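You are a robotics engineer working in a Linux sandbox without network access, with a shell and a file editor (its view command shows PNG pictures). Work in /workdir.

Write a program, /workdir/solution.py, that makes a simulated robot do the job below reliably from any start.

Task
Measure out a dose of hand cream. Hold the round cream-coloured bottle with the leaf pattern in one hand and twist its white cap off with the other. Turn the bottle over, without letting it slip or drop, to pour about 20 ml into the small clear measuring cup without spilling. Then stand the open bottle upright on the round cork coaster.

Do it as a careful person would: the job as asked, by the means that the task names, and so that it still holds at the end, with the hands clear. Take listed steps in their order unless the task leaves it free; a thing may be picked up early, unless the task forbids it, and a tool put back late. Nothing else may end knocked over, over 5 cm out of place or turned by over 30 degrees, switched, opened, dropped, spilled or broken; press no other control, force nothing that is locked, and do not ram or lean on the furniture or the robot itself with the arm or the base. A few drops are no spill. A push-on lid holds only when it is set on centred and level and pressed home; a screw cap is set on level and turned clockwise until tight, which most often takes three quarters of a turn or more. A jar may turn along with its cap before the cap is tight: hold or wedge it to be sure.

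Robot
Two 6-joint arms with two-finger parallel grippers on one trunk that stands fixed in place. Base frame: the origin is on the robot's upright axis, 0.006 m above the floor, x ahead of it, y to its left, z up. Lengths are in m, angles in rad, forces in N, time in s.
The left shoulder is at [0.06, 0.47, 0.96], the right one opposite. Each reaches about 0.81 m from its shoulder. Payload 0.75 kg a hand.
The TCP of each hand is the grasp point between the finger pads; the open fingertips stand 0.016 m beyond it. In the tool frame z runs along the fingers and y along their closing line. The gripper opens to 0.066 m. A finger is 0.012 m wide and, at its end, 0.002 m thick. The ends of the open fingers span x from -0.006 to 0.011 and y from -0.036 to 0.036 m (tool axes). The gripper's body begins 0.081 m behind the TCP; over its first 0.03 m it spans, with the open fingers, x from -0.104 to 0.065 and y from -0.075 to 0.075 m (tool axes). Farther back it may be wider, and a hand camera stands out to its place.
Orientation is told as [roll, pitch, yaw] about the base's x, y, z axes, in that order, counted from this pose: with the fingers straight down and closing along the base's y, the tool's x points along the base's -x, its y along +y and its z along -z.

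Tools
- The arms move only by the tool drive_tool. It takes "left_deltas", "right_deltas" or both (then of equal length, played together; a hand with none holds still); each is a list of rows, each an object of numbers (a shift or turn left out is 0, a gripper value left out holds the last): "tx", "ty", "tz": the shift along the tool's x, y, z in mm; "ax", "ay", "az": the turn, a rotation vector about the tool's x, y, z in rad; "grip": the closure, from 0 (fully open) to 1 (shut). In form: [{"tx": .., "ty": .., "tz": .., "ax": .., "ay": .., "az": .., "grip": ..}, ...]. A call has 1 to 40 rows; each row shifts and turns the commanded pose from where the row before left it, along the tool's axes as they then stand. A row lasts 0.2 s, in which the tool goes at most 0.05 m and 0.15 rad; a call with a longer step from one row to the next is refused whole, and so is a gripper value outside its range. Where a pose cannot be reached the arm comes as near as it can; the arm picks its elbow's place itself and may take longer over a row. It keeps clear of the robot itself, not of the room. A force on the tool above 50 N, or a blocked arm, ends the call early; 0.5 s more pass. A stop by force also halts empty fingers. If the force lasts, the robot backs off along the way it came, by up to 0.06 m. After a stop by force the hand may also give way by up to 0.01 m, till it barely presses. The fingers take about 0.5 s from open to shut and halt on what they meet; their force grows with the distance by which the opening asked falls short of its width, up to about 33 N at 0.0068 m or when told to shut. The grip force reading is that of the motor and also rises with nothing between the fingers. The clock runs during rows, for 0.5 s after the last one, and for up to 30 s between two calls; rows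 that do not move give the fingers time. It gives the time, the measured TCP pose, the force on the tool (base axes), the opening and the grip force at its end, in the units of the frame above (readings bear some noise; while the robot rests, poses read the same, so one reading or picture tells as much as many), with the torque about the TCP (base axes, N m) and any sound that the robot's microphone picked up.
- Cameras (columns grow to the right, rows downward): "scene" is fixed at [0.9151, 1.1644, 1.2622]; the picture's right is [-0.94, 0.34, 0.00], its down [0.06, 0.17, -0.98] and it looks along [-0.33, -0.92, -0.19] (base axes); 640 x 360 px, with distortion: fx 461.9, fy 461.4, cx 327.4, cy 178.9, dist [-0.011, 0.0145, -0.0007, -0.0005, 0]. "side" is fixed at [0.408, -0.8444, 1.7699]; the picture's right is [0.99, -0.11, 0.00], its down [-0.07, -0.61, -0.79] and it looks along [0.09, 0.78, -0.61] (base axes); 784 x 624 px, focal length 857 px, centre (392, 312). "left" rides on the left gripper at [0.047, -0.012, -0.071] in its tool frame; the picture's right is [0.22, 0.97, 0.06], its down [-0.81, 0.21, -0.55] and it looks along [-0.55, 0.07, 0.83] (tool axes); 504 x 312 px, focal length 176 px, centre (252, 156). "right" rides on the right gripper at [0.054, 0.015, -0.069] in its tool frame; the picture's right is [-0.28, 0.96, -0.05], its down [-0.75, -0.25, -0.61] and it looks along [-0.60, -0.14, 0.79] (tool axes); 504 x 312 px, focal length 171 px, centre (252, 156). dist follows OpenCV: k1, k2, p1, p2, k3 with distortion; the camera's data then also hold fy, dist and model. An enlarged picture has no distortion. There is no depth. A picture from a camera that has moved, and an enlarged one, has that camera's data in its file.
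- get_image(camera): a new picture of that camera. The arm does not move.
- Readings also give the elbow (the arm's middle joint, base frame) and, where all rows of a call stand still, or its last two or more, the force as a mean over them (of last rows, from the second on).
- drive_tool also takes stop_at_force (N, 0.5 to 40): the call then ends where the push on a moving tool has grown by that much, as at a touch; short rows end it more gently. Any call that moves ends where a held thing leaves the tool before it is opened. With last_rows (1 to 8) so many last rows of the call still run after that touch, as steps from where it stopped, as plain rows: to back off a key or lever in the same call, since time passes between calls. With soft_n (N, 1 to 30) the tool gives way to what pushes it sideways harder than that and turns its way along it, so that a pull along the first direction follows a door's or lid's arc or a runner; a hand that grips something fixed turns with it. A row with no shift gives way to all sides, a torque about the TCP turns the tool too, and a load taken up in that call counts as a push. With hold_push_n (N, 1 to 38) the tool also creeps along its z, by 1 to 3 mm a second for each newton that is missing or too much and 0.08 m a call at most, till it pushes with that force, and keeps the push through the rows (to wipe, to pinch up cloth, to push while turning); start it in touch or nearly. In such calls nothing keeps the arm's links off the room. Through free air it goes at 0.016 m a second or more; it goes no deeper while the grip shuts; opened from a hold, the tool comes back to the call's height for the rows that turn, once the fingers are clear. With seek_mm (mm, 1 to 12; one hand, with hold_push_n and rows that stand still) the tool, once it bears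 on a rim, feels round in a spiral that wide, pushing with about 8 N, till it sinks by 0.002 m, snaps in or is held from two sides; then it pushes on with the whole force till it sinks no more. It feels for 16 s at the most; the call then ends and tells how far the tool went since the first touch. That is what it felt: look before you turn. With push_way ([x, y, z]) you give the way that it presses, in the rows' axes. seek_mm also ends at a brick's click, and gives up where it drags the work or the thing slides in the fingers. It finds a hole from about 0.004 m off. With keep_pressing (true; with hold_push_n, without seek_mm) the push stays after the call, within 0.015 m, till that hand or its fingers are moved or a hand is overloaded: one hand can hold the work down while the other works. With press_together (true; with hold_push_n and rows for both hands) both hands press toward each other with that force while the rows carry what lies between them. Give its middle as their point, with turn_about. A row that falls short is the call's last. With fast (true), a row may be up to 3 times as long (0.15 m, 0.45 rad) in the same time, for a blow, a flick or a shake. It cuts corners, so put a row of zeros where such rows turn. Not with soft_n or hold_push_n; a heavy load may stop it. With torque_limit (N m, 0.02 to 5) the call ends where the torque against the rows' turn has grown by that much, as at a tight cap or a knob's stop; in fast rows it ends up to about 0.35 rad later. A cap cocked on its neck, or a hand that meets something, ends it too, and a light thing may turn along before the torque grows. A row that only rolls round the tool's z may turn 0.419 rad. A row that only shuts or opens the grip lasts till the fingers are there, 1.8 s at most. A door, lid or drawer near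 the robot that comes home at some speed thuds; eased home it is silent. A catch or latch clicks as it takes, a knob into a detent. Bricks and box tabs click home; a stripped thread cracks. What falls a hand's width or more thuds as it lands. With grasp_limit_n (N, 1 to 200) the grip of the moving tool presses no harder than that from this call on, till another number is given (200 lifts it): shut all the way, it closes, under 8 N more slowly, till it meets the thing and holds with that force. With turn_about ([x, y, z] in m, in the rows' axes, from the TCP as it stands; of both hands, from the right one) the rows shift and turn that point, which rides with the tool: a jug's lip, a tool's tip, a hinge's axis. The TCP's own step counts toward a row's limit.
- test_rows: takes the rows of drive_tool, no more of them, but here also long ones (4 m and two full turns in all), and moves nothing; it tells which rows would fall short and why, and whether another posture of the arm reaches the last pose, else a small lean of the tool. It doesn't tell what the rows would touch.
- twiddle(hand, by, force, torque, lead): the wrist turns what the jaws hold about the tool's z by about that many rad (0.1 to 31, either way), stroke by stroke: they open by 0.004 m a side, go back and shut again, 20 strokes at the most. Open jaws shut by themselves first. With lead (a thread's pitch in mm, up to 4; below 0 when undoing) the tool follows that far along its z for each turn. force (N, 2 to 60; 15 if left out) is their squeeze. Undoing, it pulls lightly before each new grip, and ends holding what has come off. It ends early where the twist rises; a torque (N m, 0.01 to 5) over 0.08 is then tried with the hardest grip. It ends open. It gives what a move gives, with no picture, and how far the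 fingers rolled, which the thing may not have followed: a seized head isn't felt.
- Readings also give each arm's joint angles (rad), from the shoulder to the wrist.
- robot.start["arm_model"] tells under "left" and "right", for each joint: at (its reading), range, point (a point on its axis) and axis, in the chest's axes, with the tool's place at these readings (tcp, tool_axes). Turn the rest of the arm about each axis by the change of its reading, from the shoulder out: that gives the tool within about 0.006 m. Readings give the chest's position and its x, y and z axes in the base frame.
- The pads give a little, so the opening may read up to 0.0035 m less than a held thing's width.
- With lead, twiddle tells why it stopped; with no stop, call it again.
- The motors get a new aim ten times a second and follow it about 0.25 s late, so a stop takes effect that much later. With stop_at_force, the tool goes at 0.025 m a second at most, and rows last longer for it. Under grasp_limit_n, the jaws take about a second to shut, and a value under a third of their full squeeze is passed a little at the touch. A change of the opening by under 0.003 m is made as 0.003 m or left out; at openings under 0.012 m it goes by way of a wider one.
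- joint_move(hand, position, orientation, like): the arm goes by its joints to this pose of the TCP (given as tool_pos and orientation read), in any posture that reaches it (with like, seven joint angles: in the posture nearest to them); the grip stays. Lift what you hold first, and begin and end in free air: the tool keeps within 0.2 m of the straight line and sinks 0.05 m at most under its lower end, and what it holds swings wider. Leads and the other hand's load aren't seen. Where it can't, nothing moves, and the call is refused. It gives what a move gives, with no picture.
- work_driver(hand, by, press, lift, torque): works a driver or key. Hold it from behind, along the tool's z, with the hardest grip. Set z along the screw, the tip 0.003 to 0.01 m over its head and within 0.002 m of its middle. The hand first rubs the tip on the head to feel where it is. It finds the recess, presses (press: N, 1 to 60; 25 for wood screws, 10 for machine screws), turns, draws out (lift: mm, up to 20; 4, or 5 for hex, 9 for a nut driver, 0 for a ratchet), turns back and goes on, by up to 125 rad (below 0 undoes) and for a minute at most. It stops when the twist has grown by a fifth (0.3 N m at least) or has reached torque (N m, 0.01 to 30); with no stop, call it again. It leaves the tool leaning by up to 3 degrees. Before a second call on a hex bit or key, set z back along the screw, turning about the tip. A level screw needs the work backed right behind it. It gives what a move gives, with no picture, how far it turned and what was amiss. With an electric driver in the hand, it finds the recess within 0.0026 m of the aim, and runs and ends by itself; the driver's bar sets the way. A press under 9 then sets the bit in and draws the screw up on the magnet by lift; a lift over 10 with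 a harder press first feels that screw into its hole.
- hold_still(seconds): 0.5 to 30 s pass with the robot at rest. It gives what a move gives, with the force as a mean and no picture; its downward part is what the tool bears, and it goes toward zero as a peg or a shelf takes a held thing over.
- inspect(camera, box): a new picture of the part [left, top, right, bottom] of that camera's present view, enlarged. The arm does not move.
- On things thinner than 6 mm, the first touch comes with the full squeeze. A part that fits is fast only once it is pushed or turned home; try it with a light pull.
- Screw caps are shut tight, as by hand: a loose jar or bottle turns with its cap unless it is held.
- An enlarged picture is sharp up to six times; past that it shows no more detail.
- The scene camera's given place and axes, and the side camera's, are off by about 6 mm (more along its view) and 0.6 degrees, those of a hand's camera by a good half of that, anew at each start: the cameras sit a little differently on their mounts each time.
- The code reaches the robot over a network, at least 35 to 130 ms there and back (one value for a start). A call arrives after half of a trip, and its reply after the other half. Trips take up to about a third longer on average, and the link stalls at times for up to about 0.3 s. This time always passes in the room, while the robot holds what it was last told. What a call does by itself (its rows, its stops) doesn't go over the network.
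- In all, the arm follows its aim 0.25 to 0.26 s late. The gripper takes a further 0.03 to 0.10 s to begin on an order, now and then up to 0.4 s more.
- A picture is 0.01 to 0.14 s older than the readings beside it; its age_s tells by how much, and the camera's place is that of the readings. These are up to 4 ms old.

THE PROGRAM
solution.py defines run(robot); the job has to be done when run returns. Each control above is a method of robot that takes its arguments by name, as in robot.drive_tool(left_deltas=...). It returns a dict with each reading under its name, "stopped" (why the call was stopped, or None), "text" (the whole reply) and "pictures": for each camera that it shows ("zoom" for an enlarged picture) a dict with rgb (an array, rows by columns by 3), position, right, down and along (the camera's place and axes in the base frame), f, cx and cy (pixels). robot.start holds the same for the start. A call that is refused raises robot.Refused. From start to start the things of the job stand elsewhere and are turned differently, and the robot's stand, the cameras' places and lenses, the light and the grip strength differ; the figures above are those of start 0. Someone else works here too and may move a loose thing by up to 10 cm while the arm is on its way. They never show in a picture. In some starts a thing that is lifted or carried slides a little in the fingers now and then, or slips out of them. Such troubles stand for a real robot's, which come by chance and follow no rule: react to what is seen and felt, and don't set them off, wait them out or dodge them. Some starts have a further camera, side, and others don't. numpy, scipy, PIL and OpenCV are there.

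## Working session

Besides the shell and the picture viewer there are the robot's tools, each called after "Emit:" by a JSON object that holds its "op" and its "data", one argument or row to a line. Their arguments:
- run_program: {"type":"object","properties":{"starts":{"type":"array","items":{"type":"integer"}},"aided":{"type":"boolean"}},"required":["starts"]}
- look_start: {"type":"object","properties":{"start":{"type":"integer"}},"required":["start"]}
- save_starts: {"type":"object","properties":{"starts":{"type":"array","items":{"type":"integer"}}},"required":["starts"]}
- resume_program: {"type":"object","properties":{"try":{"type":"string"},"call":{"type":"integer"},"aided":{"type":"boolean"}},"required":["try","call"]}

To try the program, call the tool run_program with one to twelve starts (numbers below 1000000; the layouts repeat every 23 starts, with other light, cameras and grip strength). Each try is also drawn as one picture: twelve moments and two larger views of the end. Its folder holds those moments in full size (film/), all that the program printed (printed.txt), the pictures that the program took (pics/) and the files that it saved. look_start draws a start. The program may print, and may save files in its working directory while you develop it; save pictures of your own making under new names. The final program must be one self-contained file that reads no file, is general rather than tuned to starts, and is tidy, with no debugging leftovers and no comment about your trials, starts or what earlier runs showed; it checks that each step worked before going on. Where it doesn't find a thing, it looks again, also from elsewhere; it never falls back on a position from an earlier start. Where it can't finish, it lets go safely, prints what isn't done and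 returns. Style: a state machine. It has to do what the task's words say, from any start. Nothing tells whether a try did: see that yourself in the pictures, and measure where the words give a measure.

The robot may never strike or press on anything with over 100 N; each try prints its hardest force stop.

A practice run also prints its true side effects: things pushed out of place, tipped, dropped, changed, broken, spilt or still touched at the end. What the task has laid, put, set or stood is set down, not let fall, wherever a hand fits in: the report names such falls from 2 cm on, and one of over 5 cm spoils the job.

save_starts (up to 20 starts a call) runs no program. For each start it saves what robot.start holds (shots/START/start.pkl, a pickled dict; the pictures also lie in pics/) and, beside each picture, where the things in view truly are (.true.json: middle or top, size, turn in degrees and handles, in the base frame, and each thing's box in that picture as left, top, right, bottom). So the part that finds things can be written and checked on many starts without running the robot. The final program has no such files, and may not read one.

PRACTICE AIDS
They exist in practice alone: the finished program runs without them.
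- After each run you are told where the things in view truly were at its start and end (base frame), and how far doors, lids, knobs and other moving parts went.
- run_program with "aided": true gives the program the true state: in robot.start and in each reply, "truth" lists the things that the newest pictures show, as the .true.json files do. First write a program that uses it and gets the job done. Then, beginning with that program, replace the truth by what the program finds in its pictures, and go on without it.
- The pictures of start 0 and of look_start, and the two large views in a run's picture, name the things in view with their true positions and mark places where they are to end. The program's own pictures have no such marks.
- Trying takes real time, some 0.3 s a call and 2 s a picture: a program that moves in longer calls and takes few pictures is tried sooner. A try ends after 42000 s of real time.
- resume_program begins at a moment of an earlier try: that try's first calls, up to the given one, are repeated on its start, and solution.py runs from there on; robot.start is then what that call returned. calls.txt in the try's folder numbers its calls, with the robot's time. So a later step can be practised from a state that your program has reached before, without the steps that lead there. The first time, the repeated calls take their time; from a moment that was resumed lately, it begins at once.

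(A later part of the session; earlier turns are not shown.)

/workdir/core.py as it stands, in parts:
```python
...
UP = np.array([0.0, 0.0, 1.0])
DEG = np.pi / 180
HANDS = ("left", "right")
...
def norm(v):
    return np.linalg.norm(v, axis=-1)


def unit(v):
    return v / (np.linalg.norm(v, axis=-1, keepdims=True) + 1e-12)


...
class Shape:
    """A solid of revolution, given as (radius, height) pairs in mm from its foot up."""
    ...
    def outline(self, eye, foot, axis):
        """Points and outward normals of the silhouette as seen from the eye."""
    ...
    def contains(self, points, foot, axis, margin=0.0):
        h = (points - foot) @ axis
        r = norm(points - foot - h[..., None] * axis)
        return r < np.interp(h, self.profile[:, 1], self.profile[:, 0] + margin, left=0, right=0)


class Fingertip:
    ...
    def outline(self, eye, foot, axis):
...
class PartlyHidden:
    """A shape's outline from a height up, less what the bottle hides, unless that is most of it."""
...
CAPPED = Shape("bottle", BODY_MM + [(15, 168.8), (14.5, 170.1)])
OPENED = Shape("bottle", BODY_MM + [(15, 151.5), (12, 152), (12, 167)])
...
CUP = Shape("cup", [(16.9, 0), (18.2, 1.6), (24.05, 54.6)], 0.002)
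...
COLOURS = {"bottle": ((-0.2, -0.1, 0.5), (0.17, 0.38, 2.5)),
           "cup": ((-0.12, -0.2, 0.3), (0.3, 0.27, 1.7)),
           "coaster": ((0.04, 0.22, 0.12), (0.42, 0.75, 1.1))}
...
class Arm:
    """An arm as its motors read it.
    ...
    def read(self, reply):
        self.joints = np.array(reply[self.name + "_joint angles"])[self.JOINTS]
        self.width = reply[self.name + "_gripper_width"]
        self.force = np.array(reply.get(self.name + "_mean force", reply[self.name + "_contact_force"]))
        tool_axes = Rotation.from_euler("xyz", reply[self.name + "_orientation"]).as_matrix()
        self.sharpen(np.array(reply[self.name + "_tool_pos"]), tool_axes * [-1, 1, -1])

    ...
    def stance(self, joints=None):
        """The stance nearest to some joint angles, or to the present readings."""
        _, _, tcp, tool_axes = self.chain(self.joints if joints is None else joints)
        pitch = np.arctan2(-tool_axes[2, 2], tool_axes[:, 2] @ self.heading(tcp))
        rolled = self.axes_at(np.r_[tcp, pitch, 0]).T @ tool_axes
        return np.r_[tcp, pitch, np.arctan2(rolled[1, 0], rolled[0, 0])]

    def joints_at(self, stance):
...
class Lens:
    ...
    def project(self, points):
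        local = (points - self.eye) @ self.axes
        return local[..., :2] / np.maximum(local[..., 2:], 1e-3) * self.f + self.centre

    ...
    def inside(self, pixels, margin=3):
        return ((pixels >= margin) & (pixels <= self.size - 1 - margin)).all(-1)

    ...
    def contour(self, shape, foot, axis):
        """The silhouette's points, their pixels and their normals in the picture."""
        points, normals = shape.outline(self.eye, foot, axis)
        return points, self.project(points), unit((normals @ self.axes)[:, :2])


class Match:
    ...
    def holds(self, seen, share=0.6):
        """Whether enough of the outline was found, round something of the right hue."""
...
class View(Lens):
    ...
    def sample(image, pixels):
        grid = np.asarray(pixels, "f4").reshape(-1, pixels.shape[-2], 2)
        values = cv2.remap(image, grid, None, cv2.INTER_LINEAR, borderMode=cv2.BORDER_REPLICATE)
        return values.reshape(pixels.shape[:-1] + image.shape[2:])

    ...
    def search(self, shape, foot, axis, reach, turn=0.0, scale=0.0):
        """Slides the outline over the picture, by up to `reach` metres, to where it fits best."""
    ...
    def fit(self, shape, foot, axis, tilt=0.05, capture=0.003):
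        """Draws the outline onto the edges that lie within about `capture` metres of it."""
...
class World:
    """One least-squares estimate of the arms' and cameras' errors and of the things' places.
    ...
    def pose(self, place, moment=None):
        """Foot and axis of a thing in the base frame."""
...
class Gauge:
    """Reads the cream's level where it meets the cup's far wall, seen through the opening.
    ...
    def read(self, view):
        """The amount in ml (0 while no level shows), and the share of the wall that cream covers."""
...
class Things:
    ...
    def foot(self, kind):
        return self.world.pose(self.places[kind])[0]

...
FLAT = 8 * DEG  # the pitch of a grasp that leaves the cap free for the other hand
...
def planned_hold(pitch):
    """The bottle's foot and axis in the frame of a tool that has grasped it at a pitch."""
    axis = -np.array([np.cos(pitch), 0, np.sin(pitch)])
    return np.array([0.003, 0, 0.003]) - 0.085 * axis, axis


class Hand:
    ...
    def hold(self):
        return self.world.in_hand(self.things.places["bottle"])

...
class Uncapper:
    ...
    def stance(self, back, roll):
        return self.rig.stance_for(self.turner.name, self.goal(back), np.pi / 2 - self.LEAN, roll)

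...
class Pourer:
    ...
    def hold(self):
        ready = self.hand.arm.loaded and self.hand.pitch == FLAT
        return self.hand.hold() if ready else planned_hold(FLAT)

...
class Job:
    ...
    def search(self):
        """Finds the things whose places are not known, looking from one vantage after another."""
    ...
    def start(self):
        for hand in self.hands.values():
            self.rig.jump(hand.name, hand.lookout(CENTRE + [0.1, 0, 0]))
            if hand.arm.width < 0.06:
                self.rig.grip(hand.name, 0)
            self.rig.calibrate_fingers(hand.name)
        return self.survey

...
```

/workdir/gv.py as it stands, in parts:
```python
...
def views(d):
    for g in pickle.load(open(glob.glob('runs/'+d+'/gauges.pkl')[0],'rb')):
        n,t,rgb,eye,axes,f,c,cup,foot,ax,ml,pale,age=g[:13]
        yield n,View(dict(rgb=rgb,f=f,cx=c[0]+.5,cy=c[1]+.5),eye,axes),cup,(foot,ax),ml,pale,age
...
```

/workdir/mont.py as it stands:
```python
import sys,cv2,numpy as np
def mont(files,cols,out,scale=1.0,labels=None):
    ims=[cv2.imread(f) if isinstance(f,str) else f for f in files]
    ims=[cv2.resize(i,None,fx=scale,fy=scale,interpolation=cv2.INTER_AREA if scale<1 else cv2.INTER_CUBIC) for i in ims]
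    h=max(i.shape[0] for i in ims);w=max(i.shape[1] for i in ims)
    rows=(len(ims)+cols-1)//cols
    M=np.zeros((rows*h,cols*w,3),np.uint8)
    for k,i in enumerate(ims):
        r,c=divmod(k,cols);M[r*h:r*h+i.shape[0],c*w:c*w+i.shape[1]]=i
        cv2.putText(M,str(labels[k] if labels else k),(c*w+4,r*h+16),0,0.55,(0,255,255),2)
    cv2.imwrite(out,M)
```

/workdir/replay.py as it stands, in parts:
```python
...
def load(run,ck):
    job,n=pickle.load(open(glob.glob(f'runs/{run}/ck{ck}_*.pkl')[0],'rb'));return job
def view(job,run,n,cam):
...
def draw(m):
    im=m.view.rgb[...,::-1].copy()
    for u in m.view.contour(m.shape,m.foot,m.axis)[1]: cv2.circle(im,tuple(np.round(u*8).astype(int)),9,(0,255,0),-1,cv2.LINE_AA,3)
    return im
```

```bash
cd /workdir && cat gv.py gl.py; python3 gl.py 028 | cut -c1-330
```

```text
import pickle,sys,glob,cv2,numpy as np,core
from core import *
from mont import mont
def views(d):
    for g in pickle.load(open(glob.glob('runs/'+d+'/gauges.pkl')[0],'rb')):
        n,t,rgb,eye,axes,f,c,cup,foot,ax,ml,pale,age=g[:13]
        yield n,View(dict(rgb=rgb,f=f,cx=c[0]+.5,cy=c[1]+.5),eye,axes),cup,(foot,ax),ml,pale,age
def draw(v,cup,b,ml):
    G=Gauge(v,cup,b);im=v.rgb[...,::-1].copy()
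    for m,col in((ml,(0,255,0)),(20,(255,128,0))):
        if m:
            k=min(np.searchsorted(G.MILLILITRES,m),len(G.pixels)-1)
            for u,o in zip(G.pixels[k][::2],G.open[k][::2]):
                if o:cv2.circle(im,tuple(np.round(u*8).astype(int)),8,col,-1,cv2.LINE_AA,3)
    return im
if __name__=='__main__':
    ims=[];lab=[]
    for a in sys.argv[2:]:
        d,ix=a.split(':');V=list(views(d))
        for i in ix.split(','):
            n,v,cup,b,ml,pale,age=V[int(i)];ims.append(cv2.resize(draw(v,cup,b,ml),(420,260),interpolation=cv2.INTER_AREA));lab.append(f"{d[9:]} {n} {ml and round(ml,1)}")
    mont(ims,int(sys.argv[1]),'v/a.png',labels=lab)
import sys,glob,re
for d in sorted(glob.glob('runs/'+sys.argv[1]+'*')):
    T={int(l.split()[0]):float(l.split()[1]) for l in open(d+'/calls.txt') if l[0].isdigit()};print('\n##',d[5:],end=' ');last=None;lt=-9
    L=open(d+'/printed.txt').read().split('\n')
    for i,l in enumerate(L):
        m=re.match(r'\s+\[(\d+)\] gauge t=\S+ tilt (\S+) .*seen (\S+) ml (\S+) covered (\S+)',l)
        if m:
            t=float(m[2]);now=T.get(int(m[1]),0)
            if m[3]!='1':print(' RETRY',end='')
            if t>70 and m[4]=='0.0' and float(m[5])<.02:continue
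            if now-lt<.45 and 'gauge' in L[i+1]:continue
            if last is None or abs(t-last)>.5:print(f' |{t:.0f}°',end='')
            last=t;lt=now;print(f" {now%100:.1f}:{'c'+m[5][2:] if m[4]=='0.0' else m[4]}",end='')
        elif re.search(r'HOLDS|holds|^[a-z_]+:|STOP|TEXT|Not done|Error',l):print('\n  ',l.strip()[:150],end='')

## 028_start233  |48° 24.7:c01 |116° 44.1:0.1 44.6:5.8 45.0:10.0 |49° 48.6:21.5
   The cup holds 21.5 ml.
## 028_start299  |50° 30.9:c01 |114° 51.7:c03 52.2:c07 52.7:c06 53.2:c30 53.8:5.3 54.3:8.2 54.9:10.3 55.4:12.6 55.9:14.5 56.1:15.4 |48° 59.8:20.9
   The cup holds 20.9 ml.
## 028_start300  |51° 19.8:c01 |115° 38.2:c24 38.7:1.9 39.3:7.0 39.8:10.4 40.3:13.2 40.4:14.1 |48° 44.3:21.4
   The cup holds 21.4 ml.
## 028_start301  |48° 41.3:c00 |109° 55.3:c05 55.9:c02 56.6:c04 57.1:0.1 57.6:1.3 58.3:4.2 58.8:6.3 59.4:8.3 59.9:10.1 60.5:11.9 61.0:13.6 61.6:15.2 61.7:15.5 |48° 65.5:22.5
   The cup holds 22.5 ml.
## 028_start302  |48° 23.0:c01 |116° 41.8:c12 42.3:3.8 42.8:8.0 43.3:11.7 43.4:12.7 |50° 46.9:20.5
   The cup holds 20.5 ml.
## 028_start304  |53° 30.7:c00 RETRY
   pour: Moved('cup') |52° 60.9:c10
   pour: Moved('cup') 76.8:c09 |112° 81.4:c03 |113° 82.4:c04
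   pour: Moved('cup') |52° 93.0:c07
   pour: Moved('cup') 7.9:c08
   pour: Moved('cup') 23.3:c09 |111° 29.6:c03 |112° 30.7:c03
   pour: Moved('cup') |52° 41.8:c06 |112° 49.0:c02 |112° 49.9:c02
   pour: Moved('cup') |52° 61.1:c08 |112° 66.4:c04
   pour: Moved('cup')
   Not done: pouring the dose, standing the bottle on the coaster.
## 028_start305  |44° 32.1:c00 |114° 51.2:c04 51.7:c30 52.2:3.7 52.8:7.1 53.3:10.2 53.9:13.0 54.4:15.1 54.5:15.9 |44° 58.3:21.3
   The cup holds 21.3 ml.
## 028_start7  |52° 23.2:c00 |115° 41.3:c07 41.8:c05 42.3:2.1 42.8:7.2 43.3:10.2 43.7:13.5 |52° 47.3:21.1
   The cup holds 21.1 ml.
```

```bash
cd /workdir && awk '/=== pour/{c++} c>=1&&c<=2' runs/028_start304/printed.txt | cut -c1-170 | grep -v "^      " | tail -42
```

```text
=== pour call 100 t=121.6 wall 344 bottle [ 0.311 -0.161  1.096] true-est [-1. -3. -2.] tilt 2/2 | cup [ 0.758 -0.367  0.909] true-est [-1. -0. -2.] tilt 0/0 | coaster [ 
   [103] spot right cup share 1.00 seen 1.00 surprise 0.6 doubt 2.3 moved [ 0.1 -0.4  0.3]
   [104] gauge t=130.4 tilt 52.6 mouth [ 14. -34. 210.] seen 1 ml 0.0 covered 0.00 wall 606
   [106] spot left bottle share 0.65 seen 0.65 surprise 0.6 doubt 3.3 moved [ 1.1 -1.6  0.9]
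   [107] spot side bottle share 0.85 seen 0.85 surprise 1.3 doubt 2.3 moved [ 0.7 -0.7 -3.6]
   [108] spot scene bottle share 0.65 seen 0.65 surprise 0.9 doubt 1.8 moved [ 1.8  4.8 -3.9]
   [109] settle right 1 moves miss [-1.6 -0.4 -2.2]
   [111] gauge t=136.2 tilt 101.4 mouth [  0.   1. 107.] seen 1 ml 0.0 covered 0.00 wall 773
   [113] gauge t=137.1 tilt 102.0 mouth [  0.  -0. 108.] seen 1 ml 0.0 covered 0.00 wall 827
   [115] gauge t=138.1 tilt 102.5 mouth [  0.   0. 108.] seen 1 ml 0.0 covered 0.00 wall 858
   [117] gauge t=139.0 tilt 103.7 mouth [  1.   0. 107.] seen 1 ml 0.0 covered 0.00 wall 863
   [119] gauge t=140.2 tilt 104.7 mouth [  0.  -1. 106.] seen 1 ml 0.0 covered 0.00 wall 871
   [121] gauge t=141.3 tilt 105.4 mouth [ -0.  -0. 105.] seen 1 ml 0.0 covered 0.00 wall 878
   [123] gauge t=142.3 tilt 106.1 mouth [  0.  -0. 107.] seen 1 ml 0.0 covered 0.00 wall 883
   [125] gauge t=143.2 tilt 107.5 mouth [ -0.   1. 106.] seen 1 ml 0.0 covered 0.00 wall 900
   [127] gauge t=144.1 tilt 108.3 mouth [ -0.  -1. 107.] seen 1 ml 0.0 covered 0.00 wall 962
   [129] gauge t=145.1 tilt 109.3 mouth [  0.  -1. 108.] seen 1 ml 0.0 covered 0.00 wall 988
   [131] gauge t=146.1 tilt 110.0 mouth [  1.  -0. 108.] seen 1 ml 0.0 covered 0.00 wall 994
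   [133] gauge t=147.1 tilt 111.0 mouth [  0.  -0. 107.] seen 1 ml 0.0 covered 0.00 wall 1001
   [135] gauge t=148.0 tilt 112.0 mouth [  1.  -0. 107.] seen 1 ml 0.0 covered 0.00 wall 1006
   [137] gauge t=149.0 tilt 112.7 mouth [  0.  -1. 107.] seen 1 ml 0.0 covered 0.00 wall 1012
   [140] gauge t=149.9 tilt 113.7 mouth [  0.  -1. 107.] seen 2 ml 0.0 covered 0.00 wall 1019
pour: Moved('cup')
=== recover call 145 t=153.0 wall 1222 bottle [ 0.744 -0.298  0.981] true-est [-2.  1. -3.] tilt 58/58 | cup [ 0.758 -0.367  0.909] true-est [-1. -0. -2.] tilt 0/0 | coas
   [147] spot left cup share 1.00 seen 1.00 surprise 0.7 doubt 1.0 moved [ 1.1 -0.9  0.4]
   [148] spot left coaster share 0.95 seen 0.95 surprise 0.6 doubt 0.7 moved [-3.9  4.1  3.2]
=== pour call 148 t=156.6 wall 1453 bottle [ 0.446 -0.372  1.097] true-est [-2. -0. -3.] tilt 2/2 | cup [ 0.758 -0.367  0.909] true-est [-1. -0. -2.] tilt 0/0 | coaster [
   [150] spot right cup share 1.00 seen 1.00 surprise 0.7 doubt 0.8 moved [ 0.1  0.1 -0.5]
   [151] gauge t=160.6 tilt 52.0 mouth [ 10. -33. 216.] seen 1 ml 0.0 covered 0.10 wall 1659
   [153] spot left bottle share 0.65 seen 0.65 surprise 0.6 doubt 3.1 moved [ 0.3 -1.2  0.3]
   [154] spot side bottle share 0.80 seen 0.80 surprise 1.0 doubt 2.2 moved [ 0.2 -0.2 -3. ]
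   [155] spot scene bottle share 0.65 seen 0.65 surprise 0.9 doubt 1.7 moved [ 1.4  3.5 -3.3]
   [156] settle right 1 moves miss [-0.7 -1.1  0.3]
pour: Moved('cup')
=== recover call 161 t=168.9 wall 1983 bottle [ 0.744 -0.293  0.981] true-est [-1.  1. -3.] tilt 58/58 | cup [ 0.758 -0.367  0.909] true-est [-1.  0. -2.] tilt 0/0 | coas
   [163] spot left cup share 1.00 seen 1.00 surprise 0.7 doubt 0.7 moved [ 1.2 -1.4  0.2]
   [164] spot left coaster share 0.95 seen 0.95 surprise 0.6 doubt 0.6 moved [-4.   4.1  3.3]
```

```bash
cd /workdir && cat sp.py cl.py; python3 cl.py 028_start304 135 146 | cut -c1-120; ls runs/028_start304/pics | sed -n 1,400p | grep -i zoom | grep png | tr '\n' ' ' | cut -c1-1500
```

```text
import sys,glob,os,cv2
from mont import mont
d=sorted(glob.glob('runs/*'),key=os.path.getmtime)[-1] if sys.argv[1]=='-' else sorted(glob.glob('runs/'+sys.argv[1]+'*'))[0]
cols=int(sys.argv[2]);w=min(784,1700//cols)
fs=[]
for a in sys.argv[3:]:
    lo,hi=(a.split('-')*2)[:2]
    for n in range(int(lo),int(hi)+1): fs+=sorted(glob.glob(f'{d}/pics/{n:03d}_*.png'))
ims=[cv2.imread(f) for f in fs];ims=[cv2.resize(i,None,fx=(k:=min(w/i.shape[1],w*.66/i.shape[0])),fy=k,interpolation=cv2.INTER_CUBIC) for i in ims]
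mont(ims,cols,'v/a.png',labels=[os.path.basename(f)[:-4] for f in fs]);print(d,len(fs))
import sys
L=[l.split() for l in open('runs/'+sys.argv[1]+'/calls.txt') if l[0].isdigit()];lo,hi=map(int,sys.argv[2:4])
print(*[f"{l[0]}{l[3][0]}{float(l[1])-float(p[1]):.1f}" for p,l in zip(L,L[1:]) if lo<=int(l[0])<=hi])
135i0.1 136d0.9 137i0.1 138d0.8 139i0.1 140i0.1 141d0.8 142i0.1 143i0.1 144i0.1 145d1.8 146d3.6
002_zoom.png 003_zoom.png 005_zoom.png 006_zoom.png 014_zoom.png 015_zoom.png 017_zoom.png 019_zoom.png 020_zoom.png 021_zoom.png 023_zoom.png 024_zoom.png 025_zoom.png 027_zoom.png 028_zoom.png 029_zoom.png 033_zoom.png 034_zoom.png 035_zoom.png 038_zoom.png 039_zoom.png 040_zoom.png 044_zoom.png 045_zoom.png 046_zoom.png 048_zoom.png 049_zoom.png 050_zoom.png 054_zoom.png 055_zoom.png 058_zoom.png 062_zoom.png 063_zoom.png 064_zoom.png 068_zoom.png 070_zoom.png 072_zoom.png 080_zoom.png 081_zoom.png 084_zoom.png 087_zoom.png 089_zoom.png 121_zoom.png 122_zoom.png 124_zoom.png 125_zoom.png 126_zoom.png 129_zoom.png 131_zoom.png 134_zoom.png 136_zoom.png 138_zoom.png 140_zoom.png 142_zoom.png 144_zoom.png 146_zoom.png 148_zoom.png 151_zoom.png 153_zoom.png 155_zoom.png 157_zoom.png 159_zoom.png 160_zoom.png 162_zoom.png 163_zoom.png 164_zoom.png 168_zoom.png 169_zoom.png 171_zoom.png 172_zoom.png 174_zoom.png 175_zoom.png 176_zoom.png 180_zoom.png 181_zoom.png 182_zoom.png 185_zoom.png 186_zoom.png 189_zoom.png 190_zoom.png 192_zoom.png 193_zoom.png 194_zoom.png 196_zoom.png 198_zoom.png 200_zoom.png 201_zoom.png 202_zoom.png 206_zoom.png 207_zoom.png 209_zoom.png 210_zoom.png 212_zoom.png 213_zoom.png 214_zoom.png 216_zoom.png 217_zoom.png 218_zoom.png 222_zoom.png 223_zoom.png 225_zoom.png 226_zoom.png 228_zoom.png 229_zoom.png 230_zoom.png 233_zoom.png 234_zoom.png 235_zoom.png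 238_zoom.png 239_zoom.png 241_zoom.png 242_zoom.png 245_zoom.png 246_zoom.png 247_zoom.png 250_z
```

```bash
cd /workdir && python3 sp.py 028_start304 4 122 155 159 162 164 172 180 198
```

```text
runs/028_start304 8
```

View /workdir/v/a.png

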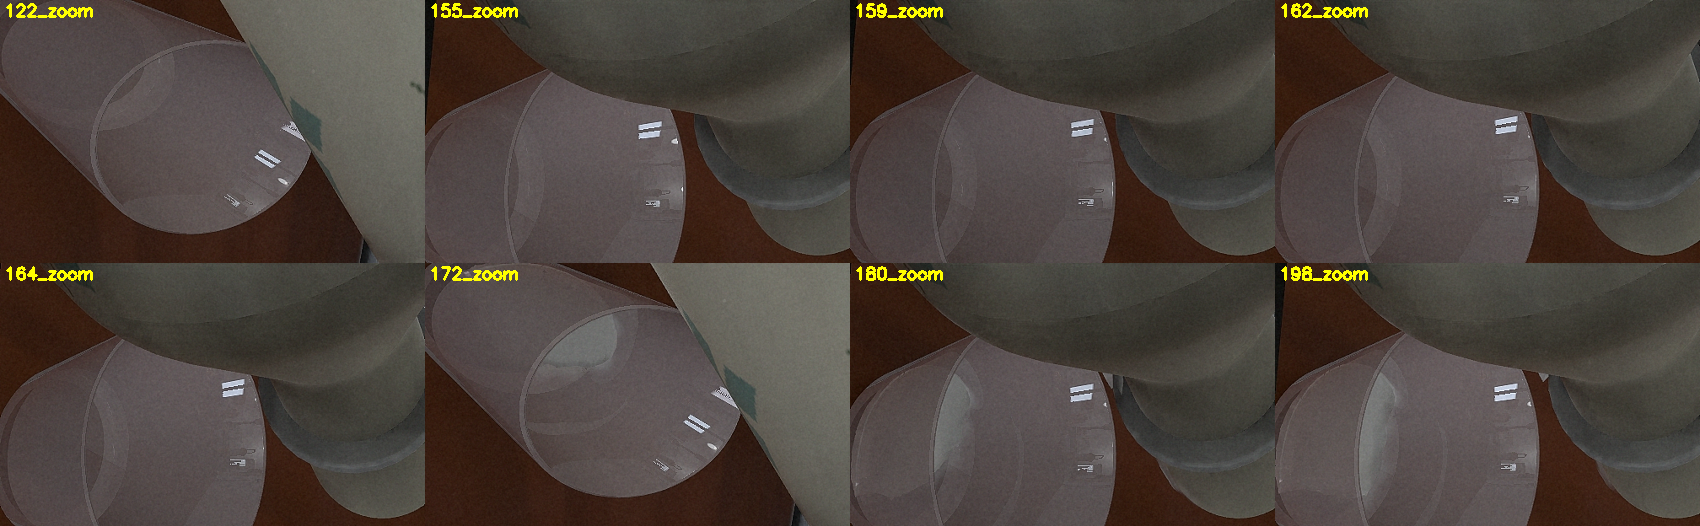

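```bash
cd /workdir && cat replay.py rg.py | head -70; cat runs/028_start304/pics/162_zoom.json | head -c 600; ls runs/028_start304 | tr '\n' ' '
```

```text
import pickle,json,glob,cv2,numpy as np,core,time
from core import *
np.set_printoptions(precision=3,suppress=True,linewidth=200)
def load(run,ck):
    job,n=pickle.load(open(glob.glob(f'runs/{run}/ck{ck}_*.pkl')[0],'rb'));return job
def view(job,run,n,cam):
    f=glob.glob(f'runs/{run}/pics/{n:03d}_*.json')[0];p=json.load(open(f));p['rgb']=cv2.imread(f[:-4]+'png')[...,::-1]
    rig=job.rig
    if cam in HANDS:
        (eye,axes),(m,ma)=picture_pose(p),rig.world.mounts[cam];arm=rig.arms[cam]
        tcp,ta=eye-axes@ma.T@m,axes@ma.T
        pitch=np.arctan2(-ta[2,2],ta[:,2]@arm.heading(tcp));r=arm.axes_at(np.r_[tcp,pitch,0]).T@ta
        arm.joints=arm.joints_at(np.r_[tcp,pitch,np.arctan2(r[1,0],r[0,0])])
        for _ in range(30):arm.sharpen(tcp,ta)
    return View(p,*rig.world.camera(cam)[:2],cam,rig.world.now())
def draw(m):
    im=m.view.rgb[...,::-1].copy()
    for u in m.view.contour(m.shape,m.foot,m.axis)[1]: cv2.circle(im,tuple(np.round(u*8).astype(int)),9,(0,255,0),-1,cv2.LINE_AA,3)
    return im
"""rebuilds the gauge frames of a run from its pictures"""
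from rs import *
import replay
def frames(run):
    J=survey(run);rig=J.rig;out=[];cup=J.things.foot('cup');T=[l.split() for l in open(f'runs/{run}/calls.txt') if l[0].isdigit()]
    T=[float(l[1]) for l in T if l[3] in('inspect','get_image')];F=[x for x in sorted(glob.glob(f'runs/{run}/pics/*.json')) if not x.split('/')[-1].startswith('000')];assert len(T)==len(F)
    for t,x in zip(T,F):
        p=json.load(open(x));eye,axes=picture_pose(p);n=int(x.split('/')[-1][:3])
        if t<100 or 'zoom' not in x or norm(eye-cup)>.27:continue
        for h in HANDS:
            ta=axes@rig.world.mounts[h][1].T
            if abs(ta[:,2]@skew(UP)@rig.arms[h].heading(eye-ta@rig.world.mounts[h][0]))<.04 and ta[2,0]>-.8:break
        else:continue
        rig.arms[h].loaded=True;v=replay.view(J,run,n,h);b=rig.world.pose(rig.world.held(h,*planned_hold(FLAT)))[:2]
        sh=PartlyHidden(CUP,b,.03);m=v.fit(sh,*v.search(sh,cup,UP,.012),.01)
        out.append((n,t,v,m,b))
    pickle.dump([(n,t,v.rgb,v.eye,v.axes,v.f,v.centre,m.foot,*b,0.,0,0) for n,t,v,m,b in out],open(f'runs/{run}/gauges.pkl','wb'))
    return out
if __name__=='__main__':
  for run in sys.argv[1:]:
    print('\n##',run,end=' ');lo=[];lt=0;Fr=frames(run)
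    for i,(n,t,v,m,b) in enumerate(Fr):
        try:a,c=Gauge(v,m.foot,b).read(v)
        except Trouble:a,c=0,0
        px=v.contour(m.shape,m.foot,m.axis)[1];px=.7*px+.3*v.project(m.foot+m.axis*.027);hu=v.sample(v.tints,px)[v.inside(px),:2]
        lo.append((m.share,m.seen,*np.median(hu,0)));tl=angle(b[1],UP)/DEG
        if not m.holds(.4):print(f'[FAIL {n} {np.round(lo[-1],2)}]',end=' ')
        elif (a or c>.02) and (t-lt>.35 or i+1==len(Fr) or Fr[i+1][1]-t>.6):lt=t;print(f'{tl:.0f}°{t%100:.1f}:'+(f'{a:.1f}' if a else f'c{c*100:.0f}'),end=' ')
    print('min',np.min(lo,0).round(2))
{"position": [0.7004, -0.2715, 1.0767], "right": [0.3271, -0.6833, 0.6528], "down": [-0.5654, -0.695, -0.4442], "along": [0.7573, -0.2238, -0.6136], "f": 827.5, "cx": 243.6, "cy": -345.7, "age_s": 0.045}board.png calls.txt ck100_pour.pkl ck145_recover.pkl ck148_pour.pkl ck161_recover.pkl ck164_pour.pkl ck180_recover.pkl ck183_pour.pkl ck195_recover.pkl ck198_pour.pkl ck210_recover.pkl ck213_pour.pkl ck230_recover.pkl ck233_pour.pkl ck251_recover.pkl ck254_pour.pkl ck268_give_up.pkl ck58_pick_up.pkl ck69_uncap.pkl ck6_survey.pkl ck92_park_cap.pkl dbg film film.png gauges.pkl joints.txt pics printed.txt solution.py wall.txt 
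```

```bash
cd /workdir && cat > t34.py <<'EOF'
from replay import *
from mont import mont
run='028_start304';job=load(run,145);ims=[]
for n in (129,144,155,157,159,160,162,163,164,180,198,200):
    v=view(job,run,n,'right');cup=job.things.foot('cup');b=job.rig.world.pose(job.things.places['bottle'])[:2]
    sh=PartlyHidden(CUP,b,.03);m=v.fit(sh,*v.search(sh,cup,UP,.008),.01)
    px=v.contour(m.shape,m.foot,m.axis)[1];px=.7*px+.3*v.project(m.foot+m.axis*.027);hu=v.sample(v.tints,px)[v.inside(px),:2]
    low,high=np.array(COLOURS['cup'])[:,:2]
    print(n,'share %.2f seen %.2f'%(m.share,m.seen),np.median(hu,0),((hu>low-.05)&(hu<high+.08)).all(1).mean().round(2),((m.foot-cup)*1e3).round(1))
    ims.append(cv2.resize(draw(m),(420,260)))
mont(ims[4:],4,'v/a.png')
EOF
python3 t34.py
```

```text
129 share 1.00 seen 0.35 [ 0.086 -0.002] 1.0 [-0.6 -0.   0.8]
144 share 1.00 seen 0.33 [ 0.093 -0.006] 1.0 [-0.1  0.3  0.9]
155 share 1.00 seen 0.34 [0.09  0.004] 1.0 [-0.4  0.3  0.9]
157 share 1.00 seen 0.27 [ 0.092 -0.005] 1.0 [-0.3  0.4  0.6]
159 share 1.00 seen 0.27 [0.086 0.01 ] 1.0 [-0.4  0.4  0.9]
160 share 1.00 seen 0.27 [ 0.087 -0.001] 1.0 [-0.4  0.5  0.8]
162 share 0.00 seen 0.00 [0.099 0.012] 1.0 [2.2 1.7 2.1]
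163 share 0.00 seen 0.00 [0.101 0.004] 1.0 [2.2 1.7 2.1]
164 share 0.00 seen 0.00 [0.106 0.006] 1.0 [2.2 1.7 2.1]
180 share 1.00 seen 0.24 [0.088 0.007] 1.0 [-0.3  0.1  0.5]
198 share 1.00 seen 0.37 [0.084 0.003] 1.0 [-0.3  0.4  0.7]
200 share 1.00 seen 0.27 [0.086 0.005] 1.0 [-0.6  0.2  0.8]
```

View /workdir/v/a.png

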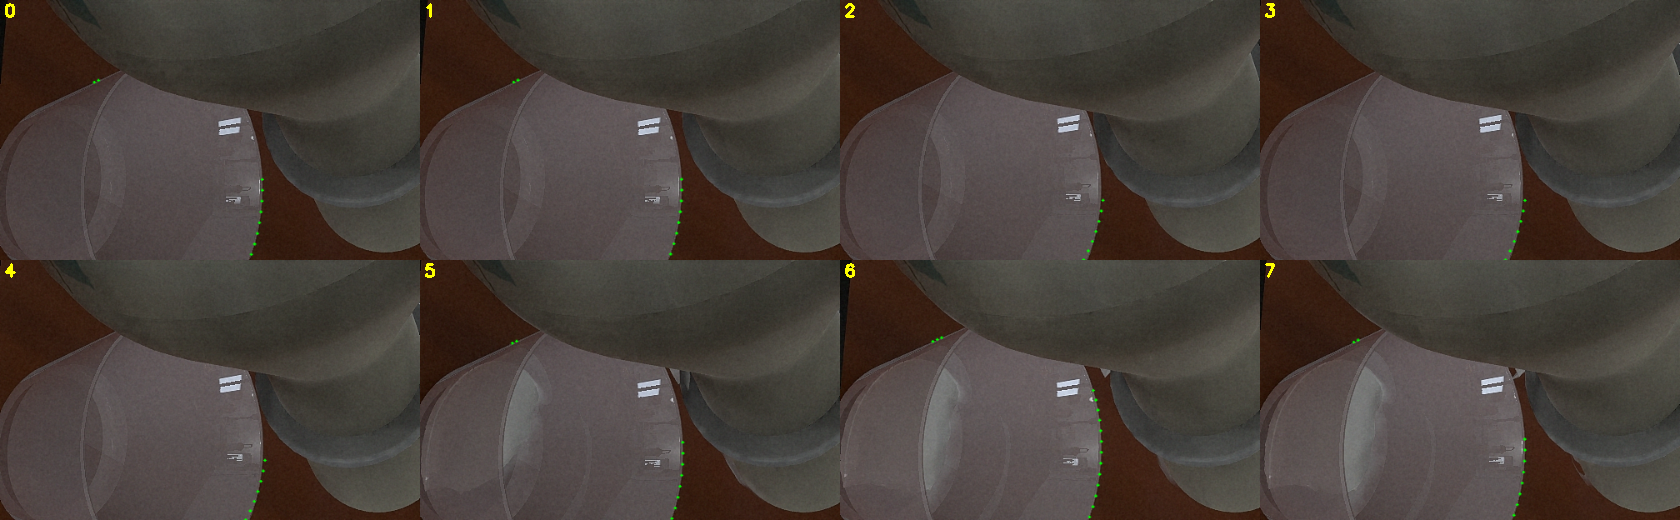

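```bash
cd /workdir && ls shots | wc -l && python3 gv.py 4 026_start233:-1 028_start233:-1 028_start7:-1 026_start7:-1 028_start299:-1 028_start300:-1 028_start301:-1 028_start305:-1
```

```text
66
```

View /workdir/v/a.png

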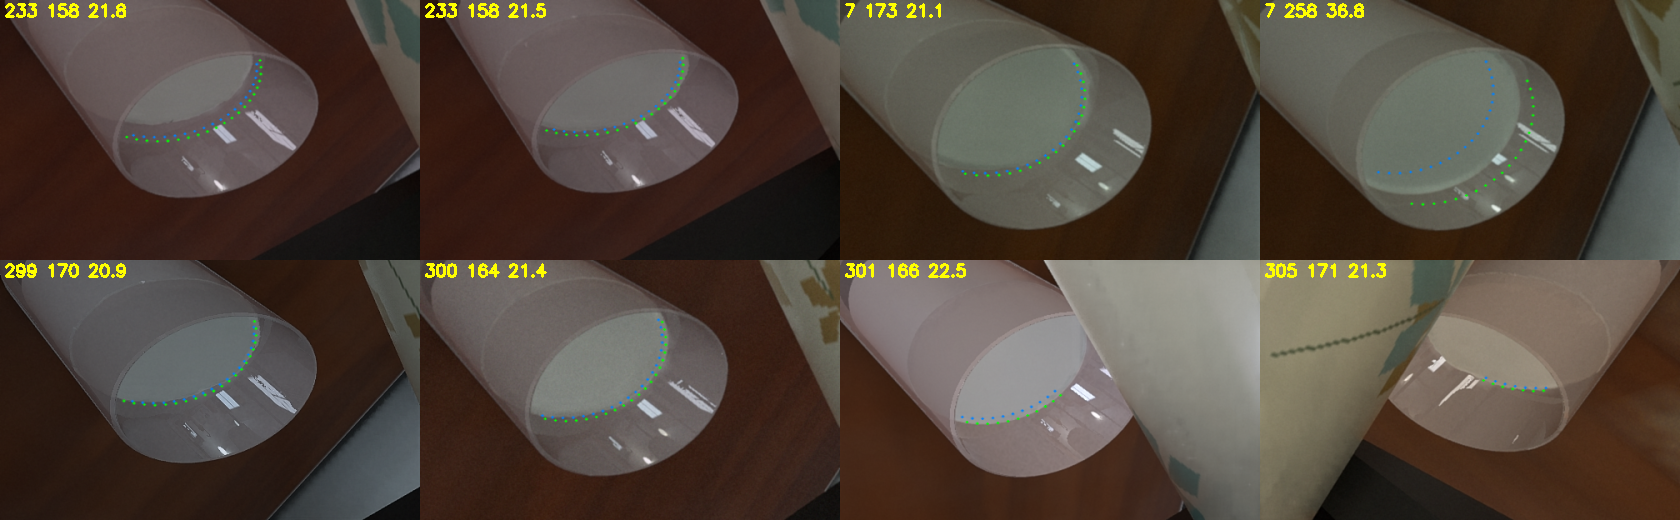

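```bash
cd /workdir && cat > t35.py <<'EOF'
from replay import *
job=load('028_start304',100);rig=job.rig;W=rig.world;P=job.pourers['right'];print('pitch',P.pitch/DEG,'hold',*P.hold(),'planned',*planned_hold(FLAT))
cup=job.things.foot('cup')
mounts=[W.mounts['right']];ML=[]
for f in sorted(glob.glob('shots/*/start.pkl')):
    st=pickle.load(open(f,'rb'));arms={h:Arm(h,st) for h in HANDS};w=World(arms,st['pictures']);mounts.append(w.mounts['right']);ML.append(w.mounts['left'])
for nm,M in(('right',mounts),('left',ML)):
  E=np.array([np.r_[m[0]*1e3,m[1][:,2],m[1][0,0]] for m in M]);print(nm,'304' ,E[0],'\n min',E.min(0),'\n med',np.median(E,0),'\n max',E.max(0))
def score(m,pitch,tilt):
    W.mounts['right']=m;P.pitch=pitch*DEG;s=P.stance(tilt*DEG);rig.arms['right'].joints=rig.arms['right'].joints_at(s)
    lens=rig.lens('right');b=W.pose(job.things.places['bottle'])[:2];G=Gauge(lens,cup,b);k=np.searchsorted(G.MILLILITRES,[5,14])
    pts=PartlyHidden(CUP,b,.03).outline(lens.eye,cup,UP)[0]
    return G.open[k[0]].sum(),G.open[k[1]].sum(),lens.inside(lens.project(pts)).sum(),*lens.project(cup+UP*.04)
for pitch in(10,15,19,23,27):
    R=np.array([score(m,pitch,115) for m in mounts[:34]]);print(pitch,'304',R[0].round(),'min',R.min(0).round(),'med',np.median(R,0).round(),'max',R.max(0).round())
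EOF
python3 t35.py
```

```text
pitch 19.0 hold [0.087 0.    0.016] [-0.987  0.002 -0.163] planned [0.087 0.    0.015] [-0.99  -0.    -0.139]
right 304 [ 49.083  11.942 -70.424  -0.526  -0.128   0.841  -0.331] 
 min [ 44.683   6.156 -73.641  -0.648  -0.228   0.749  -0.366] 
 med [ 50.851  13.28  -70.426  -0.562  -0.167   0.81   -0.251] 
 max [ 59.106  20.135 -67.081  -0.506  -0.074   0.848  -0.146]
left 304 [ 46.025 -11.796 -72.259  -0.549   0.075   0.833   0.219] 
 min [ 42.908 -19.998 -74.828  -0.651   0.075   0.747   0.148] 
 med [ 49.904 -11.885 -71.691  -0.577   0.142   0.8     0.238] 
 max [ 56.601  -5.677 -68.261  -0.493   0.232   0.852   0.353]
10 304 [ 23.  26.  30. 227. 301.] min [ 18.  20.  19. 196. 253.] med [ 34.  38.  34. 215. 284.] max [ 39.  41.  60. 244. 307.]
15 304 [ 30.  25.  23. 230. 292.] min [ 21.  18.   5. 201. 247.] med [ 34.  30.  26. 219. 276.] max [ 41.  41.  52. 247. 299.]
19 304 [ 27.  23.  11. 233. 285.] min [ 18.  15.   5. 204. 242.] med [ 27.  25.  32. 222. 271.] max [ 39.  31.  48. 249. 292.]
23 304 [ 24.  23.   7. 237. 279.] min [ 18.  16.   5. 208. 237.] med [ 22.  22.  32. 226. 265.] max [ 28.  26.  34. 252. 286.]
27 304 [ 20.  20.  19. 240. 273.] min [ 14.  14.   7. 212. 233.] med [ 18.  18.  31. 230. 260.] max [ 22.  22.  33. 255. 280.]
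```

```bash
cd /workdir && cat > t36.py <<'EOF'
from replay import *
from gv import views
import sys
class PH(PartlyHidden):
    def __init__(s,shape,b,lowest,hider,margin):super().__init__(shape,b,lowest);s.hider,s.margin=hider,margin
    def outline(self, eye, foot, axis):
        points, normals = self.shape.outline(eye, foot, axis)
        sight = np.linspace(points, points + (eye - points) * min(1, 0.35 / norm(eye - foot)), 60)
        free = ~self.hider.contains(sight, *self.bottle, margin=self.margin).any(0)
        kept = (free | (free.mean() < 0.45)) & ((points - foot) @ axis > self.lowest)
        return points[kept], normals[kept]
FINE=Shape('cup',CUP.profile*1000,.0012)
V={'old':(CUP,.03,CAPPED,.002),'fine.03':(FINE,.03,OPENED,0),'fine.015':(FINE,.015,OPENED,0),'fine.015c':(FINE,.015,CAPPED,.002),'cup.01':(CUP,.01,CAPPED,0),'cup all':(CUP,-1,CAPPED,0.002)}
rng=np.random.default_rng(0);F=[]
for d in sorted(glob.glob('runs/02[3-8]*/gauges.pkl')):
    L=list(views(d[5:-11]))
    F+=[(d[5:-11],)+x for x in L[::5]]
job=load('028_start304',145)
for n in(162,163,164):
    v=view(job,'028_start304',n,'right');F.append(('304x',n,v,job.things.foot('cup'),job.rig.world.pose(job.things.places['bottle'])[:2],0,0,0))
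R={k:[] for k in V}
for d,n,v,cup,b,*_ in F:
    e=rng.normal(size=3)*.0015
    for k,(S,lo,H,mg) in V.items():
        t=time.process_time();sh=PH(S,b,lo,H,mg);m=v.fit(sh,*v.search(sh,cup+e,UP,.008),.01);t=time.process_time()-t
        N=len(sh.outline(v.eye,m.foot,UP)[0]);far=unit((cup-v.eye)*[1,1,0])*.02+UP*.03
        up=v.project(cup+far+UP*.001)-v.project(cup+far);dz=(v.project(m.foot+far)-v.project(cup+far))@up/(up@up)
        R[k].append((m.share,m.seen,m.seen*N,dz,t))
print(len(F))
for k,r in R.items():
    r=np.array(r);print(k,'share',np.percentile(r[:,0],[0,2,10,50]).round(2),'seen',np.percentile(r[:,1],[0,2,10,50]).round(2),'n',np.percentile(r[:,2],[0,2,10]).round(),'dz',np.percentile(r[:,3],[0,2,50,98,100]).round(1),'t %.3f'%r[:,4].mean())
EOF
python3 t36.py
```

```text
246
old share [0.   0.78 0.88 1.  ] seen [0.   0.33 0.79 0.99] n [ 0. 15. 33.] dz [-0.4 -0.  -0.   0.   1.2] t 0.017
fine.03 share [0.29 0.76 0.83 0.97] seen [0.29 0.43 0.76 0.94] n [30. 35. 65.] dz [-0.9 -0.   0.   0.1  0.2] t 0.024
fine.015 share [0.38 0.67 0.81 0.96] seen [0.38 0.43 0.67 0.94] n [44. 49. 83.] dz [-0.2 -0.1  0.   0.1  0.4] t 0.025
fine.015c share [0.38 0.64 0.81 0.99] seen [0.3  0.39 0.63 0.97] n [25. 37. 70.] dz [-0.2 -0.1  0.   0.1  0.4] t 0.024
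cup.01 share [0.4  0.63 0.77 0.94] seen [0.39 0.43 0.62 0.92] n [27. 31. 51.] dz [-0.2 -0.   0.   0.1  0.4] t 0.018
cup all share [0.38 0.48 0.56 0.83] seen [0.26 0.33 0.41 0.75] n [26. 30. 44.] dz [-0.6 -0.   0.1  0.4 19.7] t 0.018
```

```bash
cd /workdir && python3 - <<'EOF'
s=open('t36.py').read()
s=s.replace('< 0.45','< 0.15').replace("V={'old':(CUP,.03,CAPPED,.002),","V={").replace(",'cup all':(CUP,-1,CAPPED,0.002)",",'cup.012':(CUP,.012,CAPPED,0.002)")
s=s.replace("        R[k].append(","        e2=unit(rng.normal(size=3)*[1,1,0])*.025;m2=v.fit(sh,*v.search(sh,cup+e2,UP,.008),.01)\n        if m.share<.5:print(k,d,n,round(m.share,2))\n        R[k].append(").replace("dz,t))","dz,t,m2.holds(.2,.45),m2.holds(.2,.55)))").replace("'t %.3f'%r[:,4].mean()","'false',r[:,5:].mean(0)")
open('t36.py','w').write(s)
EOF
python3 t36.py
```

```text
fine.03 023_start238 189 0.28
fine.015 023_start238 189 0.38
fine.015c 023_start238 189 0.38
cup.01 023_start238 189 0.4
cup.012 023_start238 189 0.38
cup.01 023_start238 209 0.49
246
fine.03 share [0.28 0.76 0.83 0.97] seen [0.28 0.43 0.76 0.95] n [30. 35. 66.] dz [-1.3 -0.   0.   0.1  0.2] false [0.061 0.037]
fine.015 share [0.38 0.67 0.81 0.96] seen [0.38 0.43 0.67 0.94] n [44. 49. 83.] dz [-0.2 -0.1  0.   0.1  0.4] false [0.085 0.057]
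fine.015c share [0.38 0.64 0.81 0.99] seen [0.3  0.39 0.63 0.97] n [25. 37. 70.] dz [-0.1 -0.1  0.   0.1  0.4] false [0.114 0.085]
cup.01 share [0.4  0.63 0.77 0.94] seen [0.39 0.43 0.62 0.92] n [26. 31. 51.] dz [-0.1 -0.   0.   0.1  0.4] false [0.057 0.041]
cup.012 share [0.38 0.6  0.79 0.98] seen [0.29 0.39 0.6  0.96] n [15. 24. 42.] dz [-0.1 -0.   0.   0.1  0.4] false [0.085 0.045]
```

```bash
cd /workdir && cat > t37.py <<'EOF'
from replay import *
from gv import views
from mont import mont
ims=[]
for n,v,cup,b,*_ in views('023_start238'):
    if n in(187,188,189,190,191,209,211,213):
        sh=PartlyHidden(CUP,b,.01);m=v.fit(sh,*v.search(sh,cup,UP,.008),.01);print(n,round(m.share,2),round(m.seen,2));ims.append(cv2.resize(draw(m),(420,260)))
mont(ims[:4],4,'v/a.png')
EOF
python3 t37.py; sed -i 's/PartlyHidden(CUP,b,.03)/PartlyHidden(CUP,b,.01)/; s/for pitch in(10,15,19,23,27)/for pitch in(10,15,19)/' t35.py; python3 t35.py | tail -3;  cat runs/02[4-8]*/printed.txt | grep "gauge t" | python3 -c "
import sys,re,numpy as np
R=np.array([[float(x) for x in (m[1],*m[2].split())] for l in sys.stdin if (m:=re.search(r'tilt (\S+) mouth \[(.*?)\]',l))]);R=R[R[:,0]>90];print(len(R),np.percentile(np.hypot(R[:,1],R[:,2]),[50,90,99,100]),np.percentile(R[:,3],[0,1,50,99,100]))"
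```

```text
189 0.4 0.4
209 0.49 0.38
213 1.0 0.96
10 304 [ 23.  26.  40. 227. 301.] min [ 18.  20.  29. 196. 253.] med [ 34.  38.  44. 215. 284.] max [ 39.  41.  80. 244. 307.]
15 304 [ 30.  25.  33. 230. 292.] min [ 21.  18.  15. 201. 247.] med [ 34.  30.  43. 219. 276.] max [ 41.  41.  72. 247. 299.]
19 304 [ 27.  23.  21. 233. 285.] min [ 18.  15.  14. 204. 242.] med [ 27.  25.  49. 222. 271.] max [ 39.  31.  68. 249. 292.]
872 [1.         3.60555128 5.09901951 6.70820393] [102. 103. 108. 110. 112.]
```

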